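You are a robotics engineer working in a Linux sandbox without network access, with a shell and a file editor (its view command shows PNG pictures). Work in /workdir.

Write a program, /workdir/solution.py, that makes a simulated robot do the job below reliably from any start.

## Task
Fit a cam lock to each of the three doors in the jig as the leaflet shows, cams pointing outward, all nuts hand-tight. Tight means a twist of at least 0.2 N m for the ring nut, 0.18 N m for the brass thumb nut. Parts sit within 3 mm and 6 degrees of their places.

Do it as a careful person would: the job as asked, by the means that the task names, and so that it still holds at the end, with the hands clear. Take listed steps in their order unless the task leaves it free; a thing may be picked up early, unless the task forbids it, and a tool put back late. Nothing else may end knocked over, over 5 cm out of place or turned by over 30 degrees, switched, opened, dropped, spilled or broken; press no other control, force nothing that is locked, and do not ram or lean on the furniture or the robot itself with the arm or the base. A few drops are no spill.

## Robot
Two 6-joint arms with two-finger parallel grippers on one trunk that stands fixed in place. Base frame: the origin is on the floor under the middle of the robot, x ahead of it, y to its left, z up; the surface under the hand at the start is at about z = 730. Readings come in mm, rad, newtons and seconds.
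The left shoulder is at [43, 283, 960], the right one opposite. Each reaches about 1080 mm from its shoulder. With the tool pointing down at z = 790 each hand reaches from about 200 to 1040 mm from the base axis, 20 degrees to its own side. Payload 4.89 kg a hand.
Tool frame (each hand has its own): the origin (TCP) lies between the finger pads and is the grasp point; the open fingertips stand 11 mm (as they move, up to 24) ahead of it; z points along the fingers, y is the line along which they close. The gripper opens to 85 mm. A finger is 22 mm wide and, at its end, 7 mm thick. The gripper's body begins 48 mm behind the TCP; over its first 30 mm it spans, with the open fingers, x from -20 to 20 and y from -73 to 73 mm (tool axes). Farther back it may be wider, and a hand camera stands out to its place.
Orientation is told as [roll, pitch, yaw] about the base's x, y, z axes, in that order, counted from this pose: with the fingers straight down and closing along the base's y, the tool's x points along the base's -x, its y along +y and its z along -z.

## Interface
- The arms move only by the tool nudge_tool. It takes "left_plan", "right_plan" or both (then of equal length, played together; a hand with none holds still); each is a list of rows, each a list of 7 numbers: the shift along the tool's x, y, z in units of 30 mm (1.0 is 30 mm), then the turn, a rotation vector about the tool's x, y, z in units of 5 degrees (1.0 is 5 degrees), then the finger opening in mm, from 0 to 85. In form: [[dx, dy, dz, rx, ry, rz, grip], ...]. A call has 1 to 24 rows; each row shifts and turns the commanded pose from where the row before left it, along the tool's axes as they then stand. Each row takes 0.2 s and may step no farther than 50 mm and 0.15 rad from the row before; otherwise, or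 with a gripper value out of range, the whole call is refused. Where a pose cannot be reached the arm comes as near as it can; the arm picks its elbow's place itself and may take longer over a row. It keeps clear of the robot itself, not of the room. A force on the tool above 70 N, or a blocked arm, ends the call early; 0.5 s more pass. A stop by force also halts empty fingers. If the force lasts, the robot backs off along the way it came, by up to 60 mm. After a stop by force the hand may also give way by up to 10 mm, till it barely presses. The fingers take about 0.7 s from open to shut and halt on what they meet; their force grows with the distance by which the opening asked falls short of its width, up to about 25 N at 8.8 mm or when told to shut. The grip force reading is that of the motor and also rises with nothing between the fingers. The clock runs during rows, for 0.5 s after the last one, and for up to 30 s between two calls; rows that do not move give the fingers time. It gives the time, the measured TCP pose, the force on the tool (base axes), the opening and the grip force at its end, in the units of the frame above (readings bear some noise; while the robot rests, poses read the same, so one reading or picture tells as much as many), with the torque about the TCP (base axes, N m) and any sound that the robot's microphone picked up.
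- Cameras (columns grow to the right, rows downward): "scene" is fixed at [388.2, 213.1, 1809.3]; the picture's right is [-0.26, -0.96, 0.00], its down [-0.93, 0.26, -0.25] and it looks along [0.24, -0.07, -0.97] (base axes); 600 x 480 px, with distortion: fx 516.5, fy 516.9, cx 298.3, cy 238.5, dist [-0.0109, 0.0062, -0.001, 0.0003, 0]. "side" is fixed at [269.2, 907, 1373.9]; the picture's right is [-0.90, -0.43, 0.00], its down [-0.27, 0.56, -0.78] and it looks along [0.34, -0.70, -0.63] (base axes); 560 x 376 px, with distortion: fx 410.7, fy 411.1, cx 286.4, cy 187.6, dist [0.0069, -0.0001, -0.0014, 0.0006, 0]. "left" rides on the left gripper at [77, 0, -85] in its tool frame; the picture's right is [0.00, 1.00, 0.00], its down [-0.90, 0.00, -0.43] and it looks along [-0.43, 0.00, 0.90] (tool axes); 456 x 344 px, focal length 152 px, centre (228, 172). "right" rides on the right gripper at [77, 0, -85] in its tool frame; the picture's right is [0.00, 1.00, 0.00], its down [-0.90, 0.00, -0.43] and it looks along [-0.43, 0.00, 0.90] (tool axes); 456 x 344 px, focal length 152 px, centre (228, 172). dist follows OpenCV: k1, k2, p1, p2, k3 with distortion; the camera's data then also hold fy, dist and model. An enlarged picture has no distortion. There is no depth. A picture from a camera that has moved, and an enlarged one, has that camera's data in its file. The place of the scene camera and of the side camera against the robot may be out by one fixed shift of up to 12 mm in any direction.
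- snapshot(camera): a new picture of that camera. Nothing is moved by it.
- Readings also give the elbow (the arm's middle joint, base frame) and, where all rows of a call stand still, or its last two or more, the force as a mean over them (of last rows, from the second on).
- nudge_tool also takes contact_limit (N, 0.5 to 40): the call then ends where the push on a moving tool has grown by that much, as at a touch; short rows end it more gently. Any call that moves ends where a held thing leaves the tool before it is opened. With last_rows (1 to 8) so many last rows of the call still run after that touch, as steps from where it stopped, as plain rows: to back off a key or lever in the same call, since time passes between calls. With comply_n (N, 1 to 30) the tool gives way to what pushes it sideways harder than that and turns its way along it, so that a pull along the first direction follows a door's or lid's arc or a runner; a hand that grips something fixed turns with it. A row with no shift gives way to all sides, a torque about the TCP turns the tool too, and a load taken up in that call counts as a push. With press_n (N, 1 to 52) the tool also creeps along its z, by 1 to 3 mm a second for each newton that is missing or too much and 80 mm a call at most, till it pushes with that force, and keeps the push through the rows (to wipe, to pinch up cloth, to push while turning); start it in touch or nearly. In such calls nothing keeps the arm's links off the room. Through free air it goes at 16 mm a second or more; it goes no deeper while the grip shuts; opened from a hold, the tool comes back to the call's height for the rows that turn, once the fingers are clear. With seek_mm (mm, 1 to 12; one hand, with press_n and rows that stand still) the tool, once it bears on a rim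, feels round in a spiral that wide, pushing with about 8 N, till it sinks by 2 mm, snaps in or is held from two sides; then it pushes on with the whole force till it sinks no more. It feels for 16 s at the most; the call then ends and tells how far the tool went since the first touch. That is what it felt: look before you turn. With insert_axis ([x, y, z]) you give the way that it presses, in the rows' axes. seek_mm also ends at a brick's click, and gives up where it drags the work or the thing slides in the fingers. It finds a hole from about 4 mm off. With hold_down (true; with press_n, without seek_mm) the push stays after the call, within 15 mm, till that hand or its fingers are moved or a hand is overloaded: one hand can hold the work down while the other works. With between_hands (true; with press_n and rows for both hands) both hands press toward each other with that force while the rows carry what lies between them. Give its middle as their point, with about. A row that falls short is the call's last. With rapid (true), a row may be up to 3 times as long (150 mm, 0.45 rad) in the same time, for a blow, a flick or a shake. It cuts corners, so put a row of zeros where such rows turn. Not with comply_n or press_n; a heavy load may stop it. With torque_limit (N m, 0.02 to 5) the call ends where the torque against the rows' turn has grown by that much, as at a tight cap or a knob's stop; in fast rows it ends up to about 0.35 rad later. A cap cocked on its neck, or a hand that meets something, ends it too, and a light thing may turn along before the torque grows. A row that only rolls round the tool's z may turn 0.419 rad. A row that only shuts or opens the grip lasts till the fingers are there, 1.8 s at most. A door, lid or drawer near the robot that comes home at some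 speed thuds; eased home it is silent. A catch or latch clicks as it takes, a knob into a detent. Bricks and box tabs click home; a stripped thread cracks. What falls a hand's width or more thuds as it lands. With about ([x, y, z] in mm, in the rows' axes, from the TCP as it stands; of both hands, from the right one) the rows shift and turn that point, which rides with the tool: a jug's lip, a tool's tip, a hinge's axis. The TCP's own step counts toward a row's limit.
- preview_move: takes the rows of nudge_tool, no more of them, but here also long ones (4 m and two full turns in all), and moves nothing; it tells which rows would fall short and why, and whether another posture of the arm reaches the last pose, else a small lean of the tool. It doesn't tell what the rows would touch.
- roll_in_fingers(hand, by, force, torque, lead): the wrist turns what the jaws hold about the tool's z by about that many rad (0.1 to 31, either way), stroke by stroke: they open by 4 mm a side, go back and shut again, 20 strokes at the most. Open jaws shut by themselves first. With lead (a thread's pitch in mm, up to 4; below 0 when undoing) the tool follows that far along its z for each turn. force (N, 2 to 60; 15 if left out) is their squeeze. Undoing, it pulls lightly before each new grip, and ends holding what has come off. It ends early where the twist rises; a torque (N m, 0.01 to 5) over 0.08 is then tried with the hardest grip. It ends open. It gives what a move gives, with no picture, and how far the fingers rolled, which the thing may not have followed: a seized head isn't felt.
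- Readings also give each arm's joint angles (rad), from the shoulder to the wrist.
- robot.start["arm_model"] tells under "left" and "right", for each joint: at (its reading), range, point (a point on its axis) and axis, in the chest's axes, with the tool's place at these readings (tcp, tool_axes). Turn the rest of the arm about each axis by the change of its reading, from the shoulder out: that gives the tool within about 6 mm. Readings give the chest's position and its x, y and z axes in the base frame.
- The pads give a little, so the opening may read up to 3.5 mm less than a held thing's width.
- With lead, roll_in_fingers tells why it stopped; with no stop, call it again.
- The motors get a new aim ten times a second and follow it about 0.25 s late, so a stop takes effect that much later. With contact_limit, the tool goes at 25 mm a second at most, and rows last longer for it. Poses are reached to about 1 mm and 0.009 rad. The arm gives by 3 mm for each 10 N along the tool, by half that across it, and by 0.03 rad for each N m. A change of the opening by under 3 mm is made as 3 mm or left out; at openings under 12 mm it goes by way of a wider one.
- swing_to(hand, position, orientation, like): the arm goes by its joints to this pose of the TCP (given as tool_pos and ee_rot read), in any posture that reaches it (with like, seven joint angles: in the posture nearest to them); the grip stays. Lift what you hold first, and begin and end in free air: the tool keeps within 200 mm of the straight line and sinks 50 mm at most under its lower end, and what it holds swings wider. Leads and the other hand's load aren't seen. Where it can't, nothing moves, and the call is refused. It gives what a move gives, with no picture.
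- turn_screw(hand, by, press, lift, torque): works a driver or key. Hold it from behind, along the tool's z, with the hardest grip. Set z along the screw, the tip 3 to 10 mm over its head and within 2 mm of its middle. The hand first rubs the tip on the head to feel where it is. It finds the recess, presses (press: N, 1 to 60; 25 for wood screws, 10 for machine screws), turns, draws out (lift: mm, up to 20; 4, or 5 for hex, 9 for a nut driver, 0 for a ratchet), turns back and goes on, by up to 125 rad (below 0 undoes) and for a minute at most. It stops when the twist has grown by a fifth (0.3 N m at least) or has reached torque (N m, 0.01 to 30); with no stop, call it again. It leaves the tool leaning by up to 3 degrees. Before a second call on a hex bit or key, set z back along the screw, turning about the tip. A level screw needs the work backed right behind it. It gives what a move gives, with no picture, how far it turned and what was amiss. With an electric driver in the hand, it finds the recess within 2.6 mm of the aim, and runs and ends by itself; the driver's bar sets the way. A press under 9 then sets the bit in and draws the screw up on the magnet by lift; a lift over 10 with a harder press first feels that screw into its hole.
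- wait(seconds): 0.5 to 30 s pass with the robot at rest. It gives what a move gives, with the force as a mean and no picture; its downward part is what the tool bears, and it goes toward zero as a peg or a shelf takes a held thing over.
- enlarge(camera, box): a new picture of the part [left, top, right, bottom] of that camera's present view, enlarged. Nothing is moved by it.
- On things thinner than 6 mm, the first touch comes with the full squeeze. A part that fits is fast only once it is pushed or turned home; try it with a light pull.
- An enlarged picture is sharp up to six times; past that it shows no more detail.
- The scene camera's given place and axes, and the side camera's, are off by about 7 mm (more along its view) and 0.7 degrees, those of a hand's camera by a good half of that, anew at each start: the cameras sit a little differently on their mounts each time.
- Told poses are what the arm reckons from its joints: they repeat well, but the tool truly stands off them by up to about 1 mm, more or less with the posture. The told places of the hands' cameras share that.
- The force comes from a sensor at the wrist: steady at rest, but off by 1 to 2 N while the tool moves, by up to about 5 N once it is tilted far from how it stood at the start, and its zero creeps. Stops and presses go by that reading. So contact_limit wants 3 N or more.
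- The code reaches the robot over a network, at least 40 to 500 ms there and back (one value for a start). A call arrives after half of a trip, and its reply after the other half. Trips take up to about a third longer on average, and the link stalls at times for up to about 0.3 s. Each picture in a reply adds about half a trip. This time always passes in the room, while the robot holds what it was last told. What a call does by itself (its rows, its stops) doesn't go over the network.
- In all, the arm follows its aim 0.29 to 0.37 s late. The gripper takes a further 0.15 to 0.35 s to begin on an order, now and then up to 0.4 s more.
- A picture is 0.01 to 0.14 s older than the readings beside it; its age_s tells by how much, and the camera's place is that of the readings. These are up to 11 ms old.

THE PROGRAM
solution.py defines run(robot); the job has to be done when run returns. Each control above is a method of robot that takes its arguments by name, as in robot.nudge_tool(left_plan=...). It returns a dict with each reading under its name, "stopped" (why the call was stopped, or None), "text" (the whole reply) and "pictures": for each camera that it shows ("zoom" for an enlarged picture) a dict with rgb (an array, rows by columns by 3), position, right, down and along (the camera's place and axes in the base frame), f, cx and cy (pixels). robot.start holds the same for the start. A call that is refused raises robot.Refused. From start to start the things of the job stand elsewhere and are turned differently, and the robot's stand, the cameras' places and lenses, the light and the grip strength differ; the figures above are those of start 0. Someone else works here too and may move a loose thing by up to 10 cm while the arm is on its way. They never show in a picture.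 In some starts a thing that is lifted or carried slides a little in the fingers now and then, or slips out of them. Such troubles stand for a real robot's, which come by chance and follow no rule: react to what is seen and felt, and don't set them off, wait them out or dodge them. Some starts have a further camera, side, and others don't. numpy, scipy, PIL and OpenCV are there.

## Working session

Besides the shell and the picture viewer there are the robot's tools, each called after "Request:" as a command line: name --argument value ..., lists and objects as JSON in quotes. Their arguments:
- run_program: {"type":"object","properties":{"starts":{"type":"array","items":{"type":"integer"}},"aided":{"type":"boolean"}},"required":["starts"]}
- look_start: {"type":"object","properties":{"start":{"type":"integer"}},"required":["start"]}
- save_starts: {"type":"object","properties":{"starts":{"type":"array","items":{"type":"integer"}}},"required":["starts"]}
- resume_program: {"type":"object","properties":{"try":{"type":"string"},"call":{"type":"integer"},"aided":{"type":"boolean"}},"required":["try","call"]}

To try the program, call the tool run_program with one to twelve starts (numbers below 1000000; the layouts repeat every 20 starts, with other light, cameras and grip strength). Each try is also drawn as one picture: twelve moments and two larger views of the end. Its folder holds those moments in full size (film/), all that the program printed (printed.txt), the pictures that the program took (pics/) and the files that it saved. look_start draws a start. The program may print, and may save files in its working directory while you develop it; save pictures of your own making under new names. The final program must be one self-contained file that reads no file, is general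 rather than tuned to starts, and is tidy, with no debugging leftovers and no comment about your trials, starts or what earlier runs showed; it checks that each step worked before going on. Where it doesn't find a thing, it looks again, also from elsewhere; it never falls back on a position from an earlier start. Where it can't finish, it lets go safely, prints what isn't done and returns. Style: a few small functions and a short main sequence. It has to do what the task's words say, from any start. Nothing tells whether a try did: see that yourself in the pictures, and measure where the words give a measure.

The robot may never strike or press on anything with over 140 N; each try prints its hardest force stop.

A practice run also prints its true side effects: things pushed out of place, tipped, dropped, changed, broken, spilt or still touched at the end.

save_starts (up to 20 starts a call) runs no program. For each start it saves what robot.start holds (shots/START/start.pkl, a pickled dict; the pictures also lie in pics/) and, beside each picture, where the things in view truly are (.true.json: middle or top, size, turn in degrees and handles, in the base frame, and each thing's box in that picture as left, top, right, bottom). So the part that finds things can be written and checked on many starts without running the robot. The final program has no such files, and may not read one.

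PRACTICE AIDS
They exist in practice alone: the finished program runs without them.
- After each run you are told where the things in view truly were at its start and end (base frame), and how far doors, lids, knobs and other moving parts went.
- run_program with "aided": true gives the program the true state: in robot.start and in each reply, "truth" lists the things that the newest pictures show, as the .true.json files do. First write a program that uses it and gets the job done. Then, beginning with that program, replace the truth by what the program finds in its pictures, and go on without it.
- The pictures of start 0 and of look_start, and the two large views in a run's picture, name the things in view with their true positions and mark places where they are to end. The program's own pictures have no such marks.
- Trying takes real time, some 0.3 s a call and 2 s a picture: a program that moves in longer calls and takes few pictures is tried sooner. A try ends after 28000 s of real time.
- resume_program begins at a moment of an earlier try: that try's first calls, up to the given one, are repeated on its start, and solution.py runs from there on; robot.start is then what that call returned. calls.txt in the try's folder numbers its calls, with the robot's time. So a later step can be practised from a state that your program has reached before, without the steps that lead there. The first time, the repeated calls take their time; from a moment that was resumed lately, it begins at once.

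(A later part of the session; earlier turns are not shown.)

```bash
cd /workdir && cat src/e_parts.py src/f_bench.py
```

```text
# ---------------------------------------------------------------- the things of the job

def turns(tilts, step, spins=(0,)):
    """Turns that tip the z axis by these angles to all sides, step apart, each with these spins (degrees)."""
    return [turn(*heading(side) * tip * DEG) @ turn(z=spin * DEG) for tip in tilts for spin in spins
            for side in np.linspace(0, 2 * np.pi, int(360 * np.sin(tip * DEG) / step) + 1, endpoint=False)]


def level(spins):
    return turns([0], 1, spins)


@dataclass(eq=False)
class Kind:
    """A kind of part. Its frame lies in its foot, with z up and x across the faces by which it is gripped."""
    name: str
    shape: Shape
    turns: list         # the ways in which it usually lies
    falls: list         # further ways after a fall, counted from the heading of the likeliest usual one
    width: float        # between the gripped faces
    period: int         # degrees between equal grips about its axis
    tips: float         # height of the fingertips over its foot
    symmetry: int       # degrees between the ways in which it fits its seat
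    seat: tuple         # its place in the frame of a pocket
    near: float         # the least support in close views
    far: float          # the least support in a view from afar


BARREL = Kind(
    'lock barrel',
    Shape([[disc(9, 0), disc(11.5, 2), disc(11.5, 4)], [disc(9, 4, flat=8), disc(9, 23.5, flat=8), disc(7.5, 25, flat=6.5)],
           [oblong(7.5, 7.5, 25), oblong(7.5, 7.5, 32)], [disc(2.9, 32, 16), disc(2.9, 42.5, 16), disc(2, 44, 16)]]),
    turns=level(range(0, 180, 15)) + turns([18, 35, 52, 67, 83, 98], 9), falls=[],
    width=16, period=180, tips=7, symmetry=180, seat=(0, 0, -4), near=.22, far=.28)
DOOR = Kind(
    'door',
    Shape([[oblong(58, 120, 0), oblong(58, 120, 10)]], tops=[disc(9.35, 10, flat=8.35) - [0, 36, 0]], spacing=2.),
    turns=level(range(0, 360, 4)), falls=turns([10, 20, 30], 10, (0, 180)),
    width=58, period=180, tips=2, symmetry=360, seat=(0, 36, 0), near=.35, far=.3)
RING = Kind(
    'ring nut',
    Shape([[disc(15, 0, 6), disc(15, 9, 6)]], tops=[disc(9.45, 9)], bottoms=[disc(9.45, 0)]),
    turns=turns([0, 15, 30, 45], 15, range(0, 60, 12)), falls=turns([90], 15, range(0, 60, 12)),
    width=26, period=60, tips=2, symmetry=15, seat=(0, 0, 10), near=.32, far=.43)
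CAM = Kind(
    'cam',
    Shape([rounded(20, 20, 8, 2.1), rounded(14, 30, 3, 1, y=-23)],
          tops=[oblong(8.6, 8.6, 8), oblong(12.6, 27, 3.01, y=-23.8)], bottoms=[oblong(8.6, 8.6, 0), oblong(12.6, 27, -.01, y=-23.8)]),
    turns=level(range(0, 360, 6)),
    falls=DOOR.falls + [spin @ turn(y=roll * DEG) for spin in level([-6, 0, 6, 174, 180, 186]) for roll in (90, 180, 270)],
    width=20, period=180, tips=.5, symmetry=360, seat=(0, 0, 21), near=.34, far=.43)
THUMB = Kind(
    'thumb nut',
    Shape([[disc(13, 3), disc(13, 12)]], tops=[disc(3.3, 12, 16)], bottoms=[disc(3.3, 0, 16)]),
    turns=turns(range(0, 91, 15), 15), falls=turns(range(90, 181, 15), 15),
    width=26, period=45, tips=2.5, symmetry=15, seat=(0, 0, 29), near=.32, far=.37)

STATIONS = (-100., 0., 100.)
JIG = Shape([], tops=[line for x in STATIONS for line in (oblong(30, 30, .5, x, 22), oblong(50, 8, .5, x, -72),
                                                          disc(13.2, 0) + [x, -36, 0])], spacing=2.)
JIG_BLOCKS = ([oblong(310, 156, 0)] + [oblong(28, 7, 5, x, 64) for x in STATIONS]
              + [oblong(6, 14, 5, x + a, b) for x in STATIONS for a in (-33, 33) for b in (-50, 50)])
MAT = Shape([], tops=[oblong(240, 200, 0)], spacing=4.)
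LEAFLET = Shape([], tops=[oblong(420, 297, 0, y=148.5)], spacing=6.)


@dataclass(eq=False)
class Part:
    kind: Kind
    pose: np.ndarray
    hue: float = None       # of a door

    @property
    def middle(self):
        return apply(self.pose, self.kind.shape.middle)

    @property
    def points(self):
        return apply(self.pose, self.kind.shape.points)

    @property
    def planes(self):
        return self.kind.shape.planes(self.pose)

    def doubles(self, other):
        """Whether both stand for the same thing."""
        if self.kind is DOOR:
            return other.hue == self.hue
        return other.kind is self.kind and distance(self.middle[:2], other.middle[:2]) < 17


def best_fit(shape, views, guesses, others=(), reach=.4, **how):
    """The best of the refined guesses, and its support."""
    poses = [refine(shape, views, guess, others=others, **how) for guess in guesses]
    return max(((pose, support(shape, views, pose, others, reach)) for pose in poses), key=lambda fit: fit[1])


def sight_jig(view, turns, middle):
    """The jig's rough pose in one view, and its support."""
    return best_fit(JIG, [view], search(JIG, [view], turns, middle, (50, 50, 0), 2.), reach=2,
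                    spread=(5, 5, .01, .001, .001, .1), reaches=(5, 4, 3, 2))


def locate(kind, views, centre, extent, others=()):
    """The part of this kind that close views show near centre, or None."""
    cell = 2. if kind is DOOR else 1.4
    guesses = search(kind.shape, views, kind.turns, centre, extent, cell, 8)
    if kind.falls:
        guesses += search(kind.shape, views, turn(z=yaw(guesses[0])) @ kind.falls, centre, extent, cell, 3)
    pose, backing = best_fit(kind.shape, views, guesses, others, reaches=(2 * cell, 1.5 * cell, 1, .7, .5, .4))
    if kind is BARREL:
        pose, backing = best_fit(kind.shape, views, [pose @ spin for spin in level(range(0, 180, 30))], others,
                                 reaches=(1, .7, .5, .4))
    return Part(kind, pose) if backing > kind.near else None


def metal(view, spot, radius):
    """How much of the view near the spot has the colour of brass, of steel, and of glare on either."""
    hues, saturations, brightness = view.colours_at(spot, radius)
    return np.mean([(np.abs(hues - 45) < 15) & (saturations > .5), saturations < .3, brightness > .85], 1)


def recognise(kind, view, spot):
    """The part of this kind that a view from afar shows at the spot, and its credit, which is over 1 if it is plain."""
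    brass, steel, glare = metal(view, spot, 10)
    if glare + (brass if kind is THUMB else steel) < .3:
        return None, 0.
    ways = level([0]) if kind is THUMB and brass < .3 else kind.turns
    extent, crowd, fits = .9 * kind.shape.radius, view.crowding(spot), []
    for guess in search(kind.shape, [view], ways, spot, (extent, extent, 0), count=12 if kind is BARREL else 6):
        pose, backing = best_fit(kind.shape, [view], [guess], reach=.6, spread=(3, 3, 3, .1, .1, .3), reaches=(2.5, 2, 1.5, 1, .7))
        if kind is BARREL:
            axis = view.project(apply(pose, np.outer([5, 15, 25, 35], UP)))
            backing = np.sqrt(backing * np.clip(ndimage.map_coordinates(crowd, axis.T[::-1], order=1), 0, .45).mean())
        if kind is THUMB:       # not on something yellow
            backing *= min(1.35 - metal(view, spot, 30)[0], 1)
        fits.append((Part(kind, pose), backing / kind.far))
    return max(fits, key=lambda fit: fit[1])


def square_turn(view, pose):
    """By how much a barrel's square is turned from this pose: the turn at which its top edges run most crisply along it."""
    grey, eye = blur(view.rgb.mean(2), .8), unit(view.pose[:2, 3] - pose[:2, 3])
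    strips = np.stack(np.meshgrid(np.arange(3.2, 4.8, .05), np.arange(-2.9, 2.9, .1), 32, indexing='ij'), -1)

    def crispness(side):
        pixels = np.moveaxis(view.project(apply(side, strips)), -1, 0)
        return (np.diff(ndimage.map_coordinates(grey, pixels[::-1], order=1).mean(1), axis=0) ** 2).sum()
    sides = [side for side in pose @ level(range(0, 360, 90)) if side[:2, 0] @ eye > .25]
    return max(np.arange(-8, 8, .25) * DEG, key=lambda angle: sum(crispness(side @ turn(z=angle)) for side in sides))


# ---------------------------------------------------------------- the bench

class Relief:
    """The height of what stands on the bench, on a grid of 1 mm."""

    CORNER = np.array([100, -800])

    def __init__(self, table):
        self.heights = np.full((1200, 1800), table, np.float32)
        self.heights[BACK_WALL - self.CORNER[0]:] = self.heights[:, :SIDE_WALL - self.CORNER[1]] = table + 500

    def add(self, points):
        cells = points[:, :2] - self.CORNER
        low = np.maximum(np.floor(cells.min(0)).astype(int), 0)
        patch = self.heights[low[0]:int(cells[:, 0].max()) + 2, low[1]:int(cells[:, 1].max()) + 2]
        mask = np.zeros(patch.shape, np.uint8)
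        cv2.fillConvexPoly(mask, cv2.convexHull(np.rint((cells - low)[:, ::-1]).astype(np.int32)), 1)
        np.maximum(patch, mask * points[:, 2].max(), out=patch, casting='unsafe')

    def widened(self, margin):
        wider = copy.copy(self)
        wider.heights = cv2.dilate(self.heights, cv2.getStructuringElement(cv2.MORPH_ELLIPSE, (2 * margin + 1,) * 2))
        return wider

    def at(self, points):
        cells = np.clip(np.rint(points[..., :2] - self.CORNER).astype(int), 0, np.array(self.heights.shape) - 1)
        return self.heights[cells[..., 0], cells[..., 1]]

    def clearance(self, points):
        return (points[:, 2] - self.at(points)).min()


class Bench:
    """The two arms, and what is known of the things on the bench."""

    def __init__(self, robot):
        self.robot, self.scene = robot, Camera(robot, 'scene')
        self.arms = [Arm(robot, 'right'), Arm(robot, 'left')]
        self.working = None
        self.table = 730.
        self.jig, self.hues, self.fixtures = None, None, []
        self.loose, self.fitted = [], [{} for _ in STATIONS]
        self.refuted = []       # parts that a close look did not bear out
        self.awkward = []       # places where a part could not be gripped

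    def seat(self, kind, station):
        return self.jig @ shift(STATIONS[station], -36, 0) @ shift(*kind.seat)

    def parts(self):
        return self.loose + [part for stack in self.fitted for part in stack.values()]

    def hiding(self, part, point=None, within=70):
        """The planes of the other parts near this one, or near a point."""
        point = part.middle if part else point
        return [planes for other in self.parts() if other is not part and distance(other.middle, point) < within
                for planes in other.planes]

    def relief(self, margin=0, without=None):
        relief = Relief(self.table)
        blocks = [apply(self.jig, corners) for corners in JIG_BLOCKS] if self.jig is not None else []
        for points in self.fixtures + blocks + [apply(part.pose, corners) + margin * UP for part in self.parts()
                                                if part is not without for corners in part.kind.shape.corners]:
            relief.add(points)
        return relief.widened(margin)

    # -------- getting about

    def spare_height(self, arm, poses, relief):
        """By how much the hand and its load clear the tallest parts and all else that is known, at these poses."""
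        spare = np.inf
        for pose in poses:
            points = arm.body(pose, round(max(arm.width, arm.grip)) + 2, 16)
            if arm.part:
                points = np.vstack([points, apply(pose @ arm.held, arm.part.kind.shape.points)])
            spare = min(spare, relief.clearance(points) - 5, points[:, 2].min() - self.table - 66)
        return spare

    def travel(self, arm, goal):
        """Rise as far as is needed, go across and come down on goal."""
        start, relief = arm.tool, self.relief(8)
        for height in min(start[2, 3], goal[2, 3]) + np.arange(0, 330, 8):
            tops = [shift(z=max(height - pose[2, 3], 0)) @ pose for pose in (start, goal)]
            if self.spare_height(arm, [tops[0]] + arm.path(*tops, 20), relief) >= 0:
                break
        else:
            raise Failed('no clear way')
        corners = [top for top, end in zip(tops, (start, goal)) if top[2, 3] > end[2, 3]]
        arm.go(*corners, goal)

    def nearest(self, point):
        return min(self.arms, key=lambda arm: arm.effort(point))

    def use(self, arm):
        """Clear the bench for this arm, or for the scene camera if it is None."""
        if self.working not in (arm, None):
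            self.travel(self.working, self.working.parking)
        self.working = arm

    def close_views(self, arm, point, radius, roll=0., offsets=((45, 70), (-10, 0), (45, -70))):
        """Views of the point from several sides, with the last joint as near to roll as the room allows."""
        self.use(arm)
        relief, choices = self.relief(8), []
        for trial in [roll, *np.arange(-160, 161, 40) * DEG]:
            poses = [arm.over(point, (*offset, 45 + radius), roll=trial) for offset in offsets]
            lifts = [max(-self.spare_height(arm, [pose], relief), 0) for pose in poses]
            poses = [shift(z=lift + .1) @ pose for lift, pose in zip(lifts, poses)]
            choices.append((sum(not arm.reaches(pose) for pose in poses), max(lifts) / 30 + abs(trial - roll), poses))
        poses = [pose for pose in min(choices, key=lambda choice: choice[:2])[2] if arm.reaches(pose)]
        if len(poses) < 2:
            raise Failed('cannot get a look')
        if distance(poses[-1][:3, 3], arm.tool[:3, 3]) < distance(poses[0][:3, 3], arm.tool[:3, 3]):
            poses.reverse()
        views = []
        for pose in poses:
            self.travel(arm, pose)
            views.append(arm.camera.look(point, radius))
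        return views

    # -------- finding things

    def get_bearings(self):
        """Find the jig and what stands about, and make the three cameras agree."""
        for arm in self.arms:
            arm.go(shift(z=max(1000 - arm.tool[2, 3], 0)) @ arm.tool, arm.parking)
        overview = self.scene.look(np.array([650, 150, self.table]), 2000)
        if not any(self.find_jig(view) for view in itertools.chain([overview], map(self.look_out, self.arms))):
            raise Failed('the jig was not found')
        self.find_leaflet(overview)
        self.jig = mean_pose([self.calibrate(arm) for arm in self.arms])
        self.table = self.jig[2, 3] - 20
        self.calibrate_scene()
        self.find_leaflet(overview)
        self.survey()
        self.fixtures += [apply(part.pose, oblong(120, 170, 0)) for part in self.loose if part.kind is DOOR]     # their rack
        self.find_mat(overview)

    def look_out(self, arm):
        """A wide view of the bench from a hand."""
        self.use(arm)
        self.travel(arm, arm.hand(np.array([520, 100 + 80 * arm.sign, self.table + 300])))
        return arm.camera.look(np.array([650, 150, self.table]), 2000)

    def find_jig(self, overview):
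        """Note the jig and the colours of its stations, if the view shows it. Tells whether it did."""
        woods = [blob for blob in overview.blobs(35, 14, .2, self.table + 20) if blob[0] > 9000 and 350 < blob[1][0] < 950]
        for _, middle in sorted(woods, key=lambda blob: abs(blob[0] - 48000)):
            view = overview.camera.look(middle, 190)
            pose, backing = sight_jig(view, level(range(0, 360, 2)), middle)
            if backing > .38:
                self.jig = pose
                self.hues = [np.median(wrap(view.colours_at(apply(pose, [x, 22, 0]), 10)[0] - 120, 360) + 120) for x in STATIONS]
                return True
        return False

    def calibrate_scene(self):
        """Correct the scene camera's told pose by a view of the jig's marks."""
        self.use(None)
        middle = apply(self.jig, JIG.middle)
        view = self.scene.look(middle, 190)
        seen, backing = sight_jig(view, frame(0 * UP, UP, self.jig[:3, 0]) @ level(range(-3, 4)), middle)
        if backing > .38:
            start = shift(*(self.jig - seen)[:3, 3] @ view.told[:3, :3])
            x = align(JIG, [view], lambda x: [inverse(view.told @ start @ shift(*x[:3]) @ turn(*x[3:])) @ self.jig],
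                      (9, 9, 9, .012, .012, .012), (5, 4, 3, 2, 1, .7))
            self.scene.fix = start @ shift(*x[:3]) @ turn(*x[3:])

    def find_leaflet(self, overview):
        leaning = [turn(z=side * DEG) @ turn(x=58 * DEG) for side in range(-116, -63, 2)]
        centre = np.array([self.jig[0, 3] + 270, self.jig[1, 3], self.table + 126])
        pose, _ = best_fit(LEAFLET, [overview], search(LEAFLET, [overview], leaning, centre, (120, 120, 0), 5.), reach=4,
                           spread=(30, 30, 1, .01, .01, .1), reaches=(20, 15, 10, 8, 6, 4), axes=np.eye(4))
        self.fixtures = [apply(pose, oblong(436, 4, 2, y=y)) for y in range(0, 303, 3)]

    def find_mat(self, overview):
        centre = np.r_[np.median([part.middle[:2] for part in self.loose if part.kind is not DOOR], 0), self.table + 8]
        pose, backing = best_fit(MAT, [overview], search(MAT, [overview], level(range(0, 180, 2)), centre, (90, 90, 0), 3.),
                                 reach=3, spread=(5, 5, .01, .001, .001, .05), reaches=(6, 5, 4, 3))
        if backing > .35:
            view = self.scene.look(pose[:3, 3], 170)
            pose = refine(MAT, [view], pose, (3, 3, .01, .001, .001, .02), (4, 3, 2, 1.5))
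            self.fixtures.append(apply(pose, oblong(240, 200, 0)))

    def calibrate(self, arm):
        """Correct a hand camera's told pose by views of the jig's marks. Gives the jig's pose."""
        self.use(arm)
        near = min((apply(self.jig, [x, -20, 0]) for x in STATIONS), key=lambda point: distance(point, arm.shoulder))
        middle, across = (2 * near + self.jig[:3, 3]) / 3, arm.wrist(near, -UP)[2]
        self.travel(arm, arm.over(near, (0, 0, 180)))
        views = [arm.camera.look(middle, 130)]
        guesses = search(JIG, views, [frame(0 * UP, UP, self.jig[:3, 0]) @ spin for spin in level(range(-3, 4))],
                         apply(self.jig, JIG.middle), (44, 44, 0), 2.)
        rough, _ = best_fit(JIG, views, guesses, reach=1.5, spread=(9, 9, 9, .001, .001, .05), reaches=(5, 4, 3, 2))
        for lean, roll in ((0, 140), (.55, 70), (-.55, 30), (.55, -30), (-.55, -70), (0, -140)):
            pose = arm.over(near, (20, 0, 105), lean * across - UP, roll * DEG)
            if arm.reaches(pose):
                self.travel(arm, pose)
                views.append(arm.camera.look(near, 85))

        def poses(x):
            return shift(*x[:3]) @ turn(*x[3:6]), rough @ shift(*x[6:9]) @ turn(z=x[9])

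        def seen(x):
            fix, jig = poses(x)
            return [inverse(view.told @ fix) @ jig for view in views]
        x = align(JIG, views, seen, (5, 5, 5, .01, .01, .01, 9, 9, 9, .03), (12, 10, 8, 7, 6, 5, 4, 3, 2, 1.5, 1, .7, .5, .4))
        arm.camera.fix, jig = poses(x)
        if support(JIG, views, jig) < .4:
            raise Failed(f'the {arm.side} camera does not agree with itself')
        return jig

    def find_doors(self, view):
        """Note the missing doors that the view shows plainly. Gives the doubtful ones, each with its credit."""
        doubtful = []
        for hue in self.hues:
            blobs = [blob for blob in view.blobs(hue, 7, .4, self.table + 26) if 2500 < blob[0] < 11000]
            for _, middle in sorted(blobs, key=lambda blob: abs(blob[0] - 6500)):
                if all(part.hue != hue for part in self.parts()):
                    close = view.camera.look(middle, 110)
                    guesses = search(DOOR.shape, [close], DOOR.turns, middle - 5 * UP, (36, 36, 0), 2.)
                    pose, backing = best_fit(DOOR.shape, [close], guesses, reach=1, spread=(4, 4, .1, .01, .01, .1),
                                             reaches=(4, 3, 2, 1), axes=np.eye(4))
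                    if backing > DOOR.far:
                        self.adopt(Part(DOOR, pose, hue))
                    else:
                        doubtful.append((1 + backing, Part(DOOR, shift(z=14) @ pose, hue)))
        return doubtful

    def inspect(self, arm, part):
        """Measure a loose part and its close neighbours with a hand camera. Gives the views."""
        neighbours = [other for other in self.loose if other is not part and DOOR not in (part.kind, other.kind)
                      and distance(other.points, part.middle).min() < 38]
        self.refuted.append(part)
        views = self.close_views(arm, part.middle, part.kind.shape.radius + (32 if neighbours else 18))
        for thing in [part] + neighbours:
            centre = thing.middle - np.ptp(thing.points[:, 2]) / 6 * UP
            found = locate(thing.kind, views, centre, (21, 21, 16), self.hiding(thing) if thing is not part else ())
            if found:
                thing.pose = found.pose
            elif thing is part:
                self.loose.remove(part)
                raise Failed(f'the {part.kind.name} is not where it was seen')
        self.refuted.pop()
        self.loose = [other for other in self.loose if other is part or not part.doubles(other)]
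        return views

    def missing(self):
        return [kind for kind in (DOOR, THUMB, RING, CAM, BARREL) if sum(part.kind is kind for part in self.parts()) < 3]

    def adopt(self, part):
        """Note a loose part if such a one is missing and no other is in its place. Tells whether it did."""
        rivals = [other for other in self.parts() if distance(part.middle, other.middle) < 18 or part.doubles(other)]
        if rivals or part.kind not in self.missing() or self.nearest(part.middle).effort(part.middle) > 830:
            return False
        self.loose.append(part)
        return True

    def scan(self, camera, tile):
        """Note the missing small parts that one tile shows plainly. Gives the doubtful ones, each with its credit."""
        view, relief, around, doubtful = camera.look(tile, 130), self.relief(), self.relief(8), []
        brass = [middle for area, middle in view.blobs(45, 15, .5, tile[2]) if 250 < area < 1000]
        for kind in [kind for kind in self.missing() if kind is not DOOR]:
            small = [part for part in self.parts() if part.kind is not DOOR and distance(part.middle, tile) < 200]
            for part in small:
                view.erase(part.points)
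            found = [(*recognise(kind, view, spot), spot) for spot in [*view.spots(tile), *brass]
                     if np.abs(spot - tile).max() < 80 and around.at(spot) < self.table + 70
                     and all(distance(spot[:2], part.points[:, :2]).min() > 6 for part in small)]
            for part, credit, spot in sorted(found, key=lambda fit: -fit[1]):
                if credit > .6:
                    ground = max(np.median(relief.at(part.points)), self.table + 8)
                    ray = part.middle - view.pose[:3, 3]
                    part.pose = shift(*ray / ray[2] * (ground - part.points[:, 2].min())) @ part.pose
                    misses = sum(gone.kind is kind and distance(part.middle, gone.middle) < 22 for gone in self.refuted)
                    wary = any(gone.kind is kind for gone in self.refuted)
                    if credit > (1.4 if wary else 1) and not misses and around.at(spot) < self.table + 19:
                        self.adopt(part)
                    else:
                        doubtful.append((credit * .8 ** misses, part))
        return doubtful

    def verify(self, doubtful):
        """Take a close look at the likeliest of these finds, as long as parts of their kind are missing."""
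        vain = []
        for _, part in sorted(doubtful, key=lambda find: -find[0]):
            tried = any(other.kind is part.kind and distance(other.middle, part.middle) < 15 for other in vain)
            if len(vain) < 8 and not tried and self.adopt(part):
                try:
                    self.inspect(self.nearest(part.middle), part)
                except Failed:
                    self.loose = [other for other in self.loose if other is not part]
                    vain.append(part)

    def survey(self, known=()):
        """Find the loose parts with the scene camera, and any that are still missing with the hand cameras."""
        self.use(None)
        self.loose = list(known)
        doubtful = self.find_doors(self.scene.look(self.jig[:3, 3], 2000))
        tiles = np.array(list(itertools.product(range(400, 1000, 150), range(-420, 700, 150), [self.table + 15])))
        tiles = sorted(tiles, key=lambda tile: distance(tile[:2], [650, self.jig[1, 3] - 270]))
        for tile in tiles:
            if set(self.missing()) - {DOOR}:
                doubtful += self.scan(self.scene, tile)
        self.verify(doubtful)
        doubtful = []
        for tile in tiles[::-1] if DOOR in self.missing() else tiles:
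            arm = self.nearest(tile)
            lookout = arm.over(tile, (0, 0, 160))
            if self.missing() and arm.reaches(lookout) and self.spare_height(arm, [lookout], self.relief(8)) > 0:
                self.use(arm)
                self.travel(arm, lookout)
                doubtful += self.find_doors(arm.camera.look(tile, 300)) + self.scan(arm.camera, tile)
        self.verify(doubtful)
```

```bash
cd /workdir && cat src/g_grasp.py src/h_fit.py
```

```text
# ---------------------------------------------------------------- picking up and putting down

APPROACH = shift(z=-35)     # from where the hand goes straight for a part


@dataclass
class Grasp:
    tool: np.ndarray        # in the frame of the part
    opening: int


def grip_pose(kind, lean, aside=0.):
    """The tool pose, in the frame of a part, with the fingers leaning against its axis and moved aside."""
    sine, cosine = np.sin(lean * DEG), np.cos(lean * DEG)
    beyond, height = 3 * sine, kind.tips + 11 * abs(sine)
    if abs(lean) > 120:     # from its foot's side
        beyond, height = 8 * sine, 2 * kind.shape.middle[2] - height
    tips = frame((0, beyond, height), np.array([0, sine, -cosine]), np.array([0, cosine, sine]))
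    return tips @ shift(np.copysign(aside, lean), 0, -fingertip(kind.width))


def plan_grasp(bench, arm, part, period, leans, asides=(0,), suits=lambda held: True):
    """The easiest of these grasps that touches nothing else, or None."""
    kind, choices = part.kind, []
    for spin, lean, aside in itertools.product(level(range(0, 360, period)), leans, asides):
        grip = spin @ grip_pose(kind, lean, aside)
        tool = part.pose @ grip
        slant = np.pi - tilt(tool)
        if slant < 54 * DEG and arm.reaches(tool) and arm.reaches(tool @ APPROACH) and suits(inverse(grip)):
            cost = 2 * slant + abs(lean) / 60 + aside / 3 + 6 * abs(tool[2, 1]) + abs(arm.roll(tool)) / 3
            choices += [(cost + .7 * slack + (spare < 12) + (margin < 4), margin,
                         Grasp(grip @ shift(z=-slack), kind.width + spare))
                        for slack, spare, margin in itertools.product(range(4), (12, 7), (4, 1))]
    reliefs = {margin: bench.relief(margin, without=part) for margin in (4, 1)}
    for _, margin, grasp in sorted(choices, key=lambda choice: choice[0]):
        if all(reliefs[margin].clearance(arm.body(part.pose @ grasp.tool @ shift(z=-back), grasp.opening, kind.width)) > .7
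               for back in (0, 8, 17, 26, 35)):
            return grasp
    return None


def pick_up(bench, arm, part, grasp, views):
    """Go to the part, see that it is still there, and grip it."""
    kind, others = part.kind, bench.hiding(part)
    arm.grip = grasp.opening
    bench.travel(arm, part.pose @ grasp.tool @ APPROACH)
    view = arm.camera.look(part.middle, kind.shape.radius + 12)
    part.pose = refine(kind.shape, views + [view], part.pose, (1, 1, 1, .02, .02, .02), (1, .7, .5, .4), others)
    if support(kind.shape, [view], part.pose, others) < .6 * kind.near:
        raise Failed(f'the {kind.name} is no longer where it was')
    goal = part.pose @ grasp.tool
    arm.settle(goal @ APPROACH, .5)
    arm.move(goal, step=4, contact_limit=6)
    if distance(arm.tool[:3, 3], goal[:3, 3]) > 3:
        raise Failed(f'something is in the way of the {kind.name}')
    missed = (inverse(arm.tool) @ goal)[:3, 3]
    arm.set_grip(0)
    if not -2.6 < arm.width - kind.width < 3:
        arm.set_grip(grasp.opening)
        raise Failed(f'the fingers did not close on the {kind.name}')
    bench.loose.remove(part)
    arm.part, arm.held = part, shift(missed[0], 0, missed[2]) @ inverse(grasp.tool)


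def check_hold(arm):
    """See that the part is still in the fingers as it was gripped, and just how it sits there."""
    kind, expected = arm.part.kind, arm.tool @ arm.held
    if arm.width < kind.width - 3:
        raise Failed(f'the {kind.name} slipped out of the fingers')
    middle = apply(expected, kind.shape.middle)
    views = [arm.camera.look(middle, kind.shape.radius + 12)]
    pose, backing = best_fit(kind.shape, views, [expected], spread=(.5, .3, .5, .003, .02, .003),
                             reaches=(1, .7, .5, .4), axes=arm.tool)
    slides = [shift(*middle) @ turn(*arm.tool[:3, 1] * tip * DEG) @ shift(*-middle + arm.tool[:3, :3] @ [x, 0, z]) @ expected
              for x, z, tip in itertools.product((-3, 0, 3), (0, 3, 6), (-12, 0, 12))]
    slid, more = best_fit(kind.shape, views, slides, spread=(3, .3, 3, .003, .15, .003), reaches=(2, 1, .7, .4), axes=arm.tool)
    if more > 1.3 * backing:
        arm.held = inverse(arm.tool) @ slid
        raise Failed(f'the {kind.name} has slid in the fingers')
    arm.held = inverse(arm.tool) @ pose


def let_go(arm, opening):
    """Open the fingers and draw them back."""
    arm.part = None
    arm.set_grip(opening)
    arm.go(arm.tool @ APPROACH)


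def free_places(bench, near):
    """Points on the bare bench that both arms reach with ease, nearest first."""
    relief = bench.relief(48)
    places = [np.array([x, y, bench.table]) for x in range(400, 720, 20) for y in range(-300, 320, 20)]
    places = [place for place in places if relief.at(place) < bench.table + 1
              and all(arm.stretch(arm.hand(place + 60 * UP)) < 735 for arm in bench.arms)]
    return sorted(places, key=lambda place: distance(place, near))


def release_poses(kind, held, lying):
    """The tool poses, over a point of the bench, in which to let go of a part that is held so."""
    def resting(ways):
        return [shift(z=-apply(way, kind.shape.points)[:, 2].min()) @ way @ inverse(held) for way in ways]
    if lying:
        ways = [side @ turn(y=-98 * DEG) @ spin for side in level(range(0, 360, 30)) for spin in level(range(0, 360, 6))]
        return [pose for pose in resting(ways) if tilt(pose) > 108 * DEG]
    lean, closing = np.pi - tilt(held), inverse(held)[:3, 1]
    tip = np.clip(lean - 36 * DEG, 0, 0 if kind in (BARREL, DOOR) else 60 * DEG)        # a flat part settles on its foot
    tips = [turn(*closing * angle) for angle in ((tip, -tip) if lean < 155 * DEG else (np.pi,))]
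    poses = resting(level(range(0, 360, 20)) @ max(tips, key=lambda way: tilt(way @ inverse(held))))
    return [shift(z=max(9 - apply(pose, PALM)[:, 2].min(), 0)) @ pose for pose in poses]


def put_down(bench, arm):
    """Set the held part on the bare bench: upright if the grasp allows it, else so that the next grasp does."""
    part, relief, opening = arm.part, bench.relief(8), arm.part.kind.width + 14
    lying = part.kind is BARREL and tilt(arm.held) < 110 * DEG
    rests = release_poses(part.kind, arm.held, lying)

    def possible(goal):
        placed, tools = goal @ arm.held, [goal]
        if lying:       # the next grasp, also if the barrel rolls a little
            tools += [frame(apply(placed, 30 * UP) + 20 * UP, apply(turn(z=angle), -.7 * placed[:3, 2]) - UP, -UP)
                      for angle in (-.4, 0, .4)]
        return (all(arm.reaches(pose) for tool in tools for pose in (tool, shift(z=90) @ tool, tool @ APPROACH))
                and relief.clearance(apply(placed, part.kind.shape.points)) > -4
                and all(relief.clearance(arm.body(pose, opening, part.kind.width)) > -4
                        for tool in tools for pose in (tool, tool @ APPROACH)))

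    def bother(goal):
        return (np.linalg.norm(rotation_vector(inverse(arm.tool) @ goal)) + abs(arm.roll(goal)) / 2 - 20 * tilt(goal)
                + 2 * abs(arm.wrist(goal[:3, 3], goal[:3, 2])[2] @ goal[:3, 2]))
    goals = (goal for place in free_places(bench, arm.tool[:3, 3])
             for goal in sorted((shift(*place) @ rest for rest in rests), key=bother) if possible(goal))
    goal = next(goals, None)
    if goal is None:
        raise Failed(f'there is no room for the {part.kind.name}')
    bench.travel(arm, shift(z=16) @ goal)
    arm.move(shift(z=-min(apply(goal, PALM)[:, 2].min() - bench.table - 9, 8)) @ goal, step=2, contact_limit=4)
    part.pose = arm.tool @ arm.held
    part.pose[2, 3] -= max(part.middle[2] - bench.table - part.kind.shape.middle[2], 0)
    bench.loose.append(part)
    let_go(arm, opening)


def escapes(bench, part):
    """The directions and lengths by which a part can slide; first those that end where it has most room."""
    points, choices = part.points[::7], []
    bare, *roomy = (bench.relief(margin, without=part) for margin in (0, 6, 12, 24))
    for length, way in itertools.product(range(25, 140, 10), map(heading, np.arange(0, 360, 10) * DEG)):
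        moved = points + np.outer(np.arange(0, length + 1, 5), way)[:, None]
        if moved[-1, :, 0].min() > 380 and np.mean(moved[..., 2] < bare.at(moved) - 2, 1).max() < .06:
            hemmed = np.mean([np.clip(relief.at(moved[-1]) - moved[-1, :, 2], 0, 15) for relief in roomy])
            choices.append((hemmed + length / 1000, way, length))
    return [choice[1:] for choice in sorted(choices, key=lambda choice: choice[0])]


def plan_shove(bench, arm, part):
    """The poses between which shut fingers can push a part to where it has room, and its shift; or None."""
    around, others, centre = bench.relief(2), bench.relief(2, without=part), part.points.mean(0)
    for (way, length), aside in itertools.product(escapes(bench, part), (0, -4, 4, -8, 8)):
        line = frame(centre, -UP, way) @ shift(y=aside)
        along, across, down = apply(inverse(line), part.points).T
        met = along[(abs(across) < 7) & (down < 0)].min(initial=0)
        track = np.outer(np.linspace(along.min() - 15, met + length - 9, length // 8 + 3), way)
        for pose in sorted(line @ shift(z=-fingertip(0)) @ level(range(0, 360, 90)), key=lambda pose: abs(arm.roll(pose))):
            body = arm.body(pose, 0, 0)
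            lift = 2 - min(around.clearance(body + track[0]), *(others.clearance(body + step) for step in track))
            ends = [shift(*step + lift * UP) @ pose for step in track[[0, -1]]]
            if lift < -down.min() - 6 and all(arm.reaches(end) and arm.reaches(end @ APPROACH) for end in ends):
                return *ends, way * length
    return None


def shove(bench, arm, part, start, end, slide):
    """Push a part along the bench with shut fingers."""
    bench.use(arm)
    arm.grip = 0.
    bench.travel(arm, start @ APPROACH)
    arm.settle(start @ APPROACH, .5)
    arm.move(start, step=4, contact_limit=5)
    if distance(arm.tool[:3, 3], start[:3, 3]) < 3:
        arm.move(end, step=4, contact_limit=8)
        part.pose = shift(*slide + (arm.tool - end)[:3, 3]) @ part.pose
        arm.move(shift(*-3 * unit(slide)) @ arm.tool)
    arm.go(arm.tool @ APPROACH)
    arm.set_grip(40)


# ---------------------------------------------------------------- fitting the parts

def fitting_pose(arm, kind, seat, held):
    """The tool pose that brings a part, held so, to its seat, or None."""
    poses = [seat @ spin @ inverse(held) for spin in level(range(0, 360, kind.symmetry))]
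    return min((pose for pose in poses if arm.reaches(pose) and arm.reaches(shift(z=55) @ pose)),
               key=lambda pose: abs(arm.roll(pose) + 45 * DEG), default=None)


def choose(bench, kind, station):
    """The next part for a station, the arm that is to fit it, and the arm that can pick it up."""
    seat = bench.seat(kind, station)[:3, 3]
    parts = [part for part in bench.loose if part.kind is kind and part.hue in (None, bench.hues[station])]
    if not parts:
        raise Failed(f'no {kind.name} was found')

    def trouble(arm, part):
        return (3 * max(arm.effort(seat) - 760, 0) + max(arm.effort(part.middle) - 750, 0) + 20 * (arm is not bench.working)
                + 20 * (tilt(part.pose) > .4) + arm.effort(part.middle) / 100
                + 60 * sum(distance(part.middle, place) < 15 for place in bench.awkward)
                - 50 * (distance(part.middle, seat) < 70))
    fitter, part = min(itertools.product(bench.arms, parts), key=lambda pair: trouble(*pair))
    return part, fitter, fitter if fitter.effort(part.middle) < 780 else bench.nearest(part.middle)


def stand_up(bench, arm, part, views):
    """Move a part that lies awkwardly to where it is easier to take, with whichever arm can grip it or else push it."""
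    period = 10 if part.kind is BARREL and tilt(part.pose) > 10 * DEG else 15 if part.kind is THUMB else part.kind.period
    upright, sideways = range(-30, 67, 6), [*range(72, 115, 6), *range(-114, -71, 6)]
    for leans in (upright, sideways) if part.kind in (BARREL, DOOR) else (upright, sideways, [138], [144], [162, 180, -162]):
        for picker in sorted(bench.arms, key=lambda other: other is not arm):
            grasp = plan_grasp(bench, picker, part, period, leans, (0, 4, 7))
            if grasp and picker is not arm and picker.effort(part.middle) < 780:
                arm, views = picker, bench.inspect(picker, part)
                grasp = plan_grasp(bench, arm, part, period, leans, (0, 4, 7))
            if grasp and picker is arm:
                pick_up(bench, arm, part, grasp, views)
                return put_down(bench, arm)
    for pusher in sorted(bench.arms, key=lambda other: other is not arm):
        way = plan_shove(bench, pusher, part)
        if way:
            return shove(bench, pusher, part, *way)
    bench.awkward.append(part.middle)
    raise Failed(f'there is no way to grip the {part.kind.name}')


def fetch(bench, kind, station):
    """Pick up a part in a grasp in which it can be fitted. Gives the arm that holds it."""
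    part, fitter, arm = choose(bench, kind, station)
    for _ in range(5):
        views = bench.inspect(arm, part)
        if arm is fitter and (kind is not BARREL or tilt(part.pose) < 10 * DEG):
            grasp = plan_grasp(bench, arm, part, kind.period, [0],
                               suits=lambda held: fitting_pose(arm, kind, bench.seat(kind, station), held) is not None)
            if grasp:
                pick_up(bench, arm, part, grasp, views)
                return arm
        stand_up(bench, arm, part, views)
        arm = fitter
    raise Failed(f'the {kind.name} does not stand')


def sits(bench, part, station, above=0.):
    """Whether the part is on its seat, or straight over it by no more than above."""
    kind, error = part.kind, inverse(bench.seat(part.kind, station)) @ part.pose
    return (np.hypot(*error[:2, 3]) < (3 if kind in (BARREL, DOOR) else 4) and -2 < error[2, 3] < 2 + above
            and tilt(error) < {BARREL: 4, DOOR: 4, CAM: 15}.get(kind, 8 + above) * DEG
            and (kind in THREADS or abs(wrap(yaw(error) / DEG, kind.symmetry)) < 6))


def sight_seat(bench, arm, station):
    """Look past the held part at its station. Gives the part's pose where it enters, and where it ends."""
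    kind, stack = arm.part.kind, bench.fitted[station]
    roll = arm.roll(fitting_pose(arm, kind, bench.seat(kind, station), arm.held))
    pocket, on_jig = bench.seat(BARREL, station), kind in (BARREL, DOOR)
    views = bench.close_views(arm, pocket[:3, 3] + (10 if on_jig else 30) * UP, 62 if on_jig else 30, roll, ((35, 65), (35, -65)))
    jig = bench.jig
    if on_jig:
        jig = refine(JIG, views, jig, (1, 1, 1, .001, .001, .002), (2, 1.5, 1, .7, .5, .4), bench.hiding(None, pocket[:3, 3], 150))
    seat = jig @ inverse(bench.jig) @ bench.seat(kind, station)
    if kind is BARREL:
        return seat, seat
    barrel = stack[BARREL]
    barrel.pose, backing = best_fit(BARREL.shape, views, [barrel.pose], bench.hiding(barrel), spread=(1, 1, .5, .01, .01, .05),
                                    reaches=(2, 1.5, 1, .7, .5, .4))
    if kind is DOOR and not (backing > BARREL.near and sits(bench, barrel, station)):
        del stack[BARREL]
        raise Failed('the lock barrel is not as it was put')
    entry = shift(*(apply(barrel.pose, 32 * UP) - pocket[:3, 3])[:2]) @ bench.seat(kind, station)
    if kind is CAM:
        entry = entry @ turn(z=wrap(yaw(barrel.pose) - yaw(entry), np.pi) / 2)
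    return entry, seat if kind is DOOR else entry


def height_over(arm, seat):
    return (arm.tool @ arm.held - seat)[2, 3]


def feel_home(arm, seat, height):
    """Slide the held part round in short steps under a light push, till it sinks to this height over its seat."""
    centre = arm.tool
    for radius, angle in [(0, 0), *itertools.product((1, 2), np.arange(0, 360, 45) * DEG)]:
        if height_over(arm, seat) > height + 2.5:
            aim = shift(*radius * heading(angle) + (arm.tool - centre)[2, 3] * UP) @ centre
            arm.move(aim, step=.5, press_n=6)


def mount(bench, arm, station):
    """Lower the held part to its seat, or a nut to the start of its thread."""
    kind = arm.part.kind
    entry, seat = sight_seat(bench, arm, station)
    hover = shift(z=bench.table + 68 - seat[2, 3])
    bench.travel(arm, hover @ fitting_pose(arm, kind, entry, arm.held))
    check_hold(arm)
    first, last = (fitting_pose(arm, kind, pose, arm.held) for pose in (entry, seat))
    if first is None or last is None or np.pi - tilt(last) > 8 * DEG:
        raise Failed(f'the {kind.name} has turned in the fingers')
    arm.settle(hover @ first)
    arm.move(shift(z=12) @ first, shift(z=7) @ last, shift(z=-3) @ last, step=1.5, contact_limit=4)
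    expected = THREADS[kind].length if kind in THREADS else 0
    feel_home(arm, seat, expected)
    if abs(height_over(arm, seat) - expected) > 2.5:
        arm.go(hover @ last)
        raise Failed(f'the {kind.name} does not go home')
```

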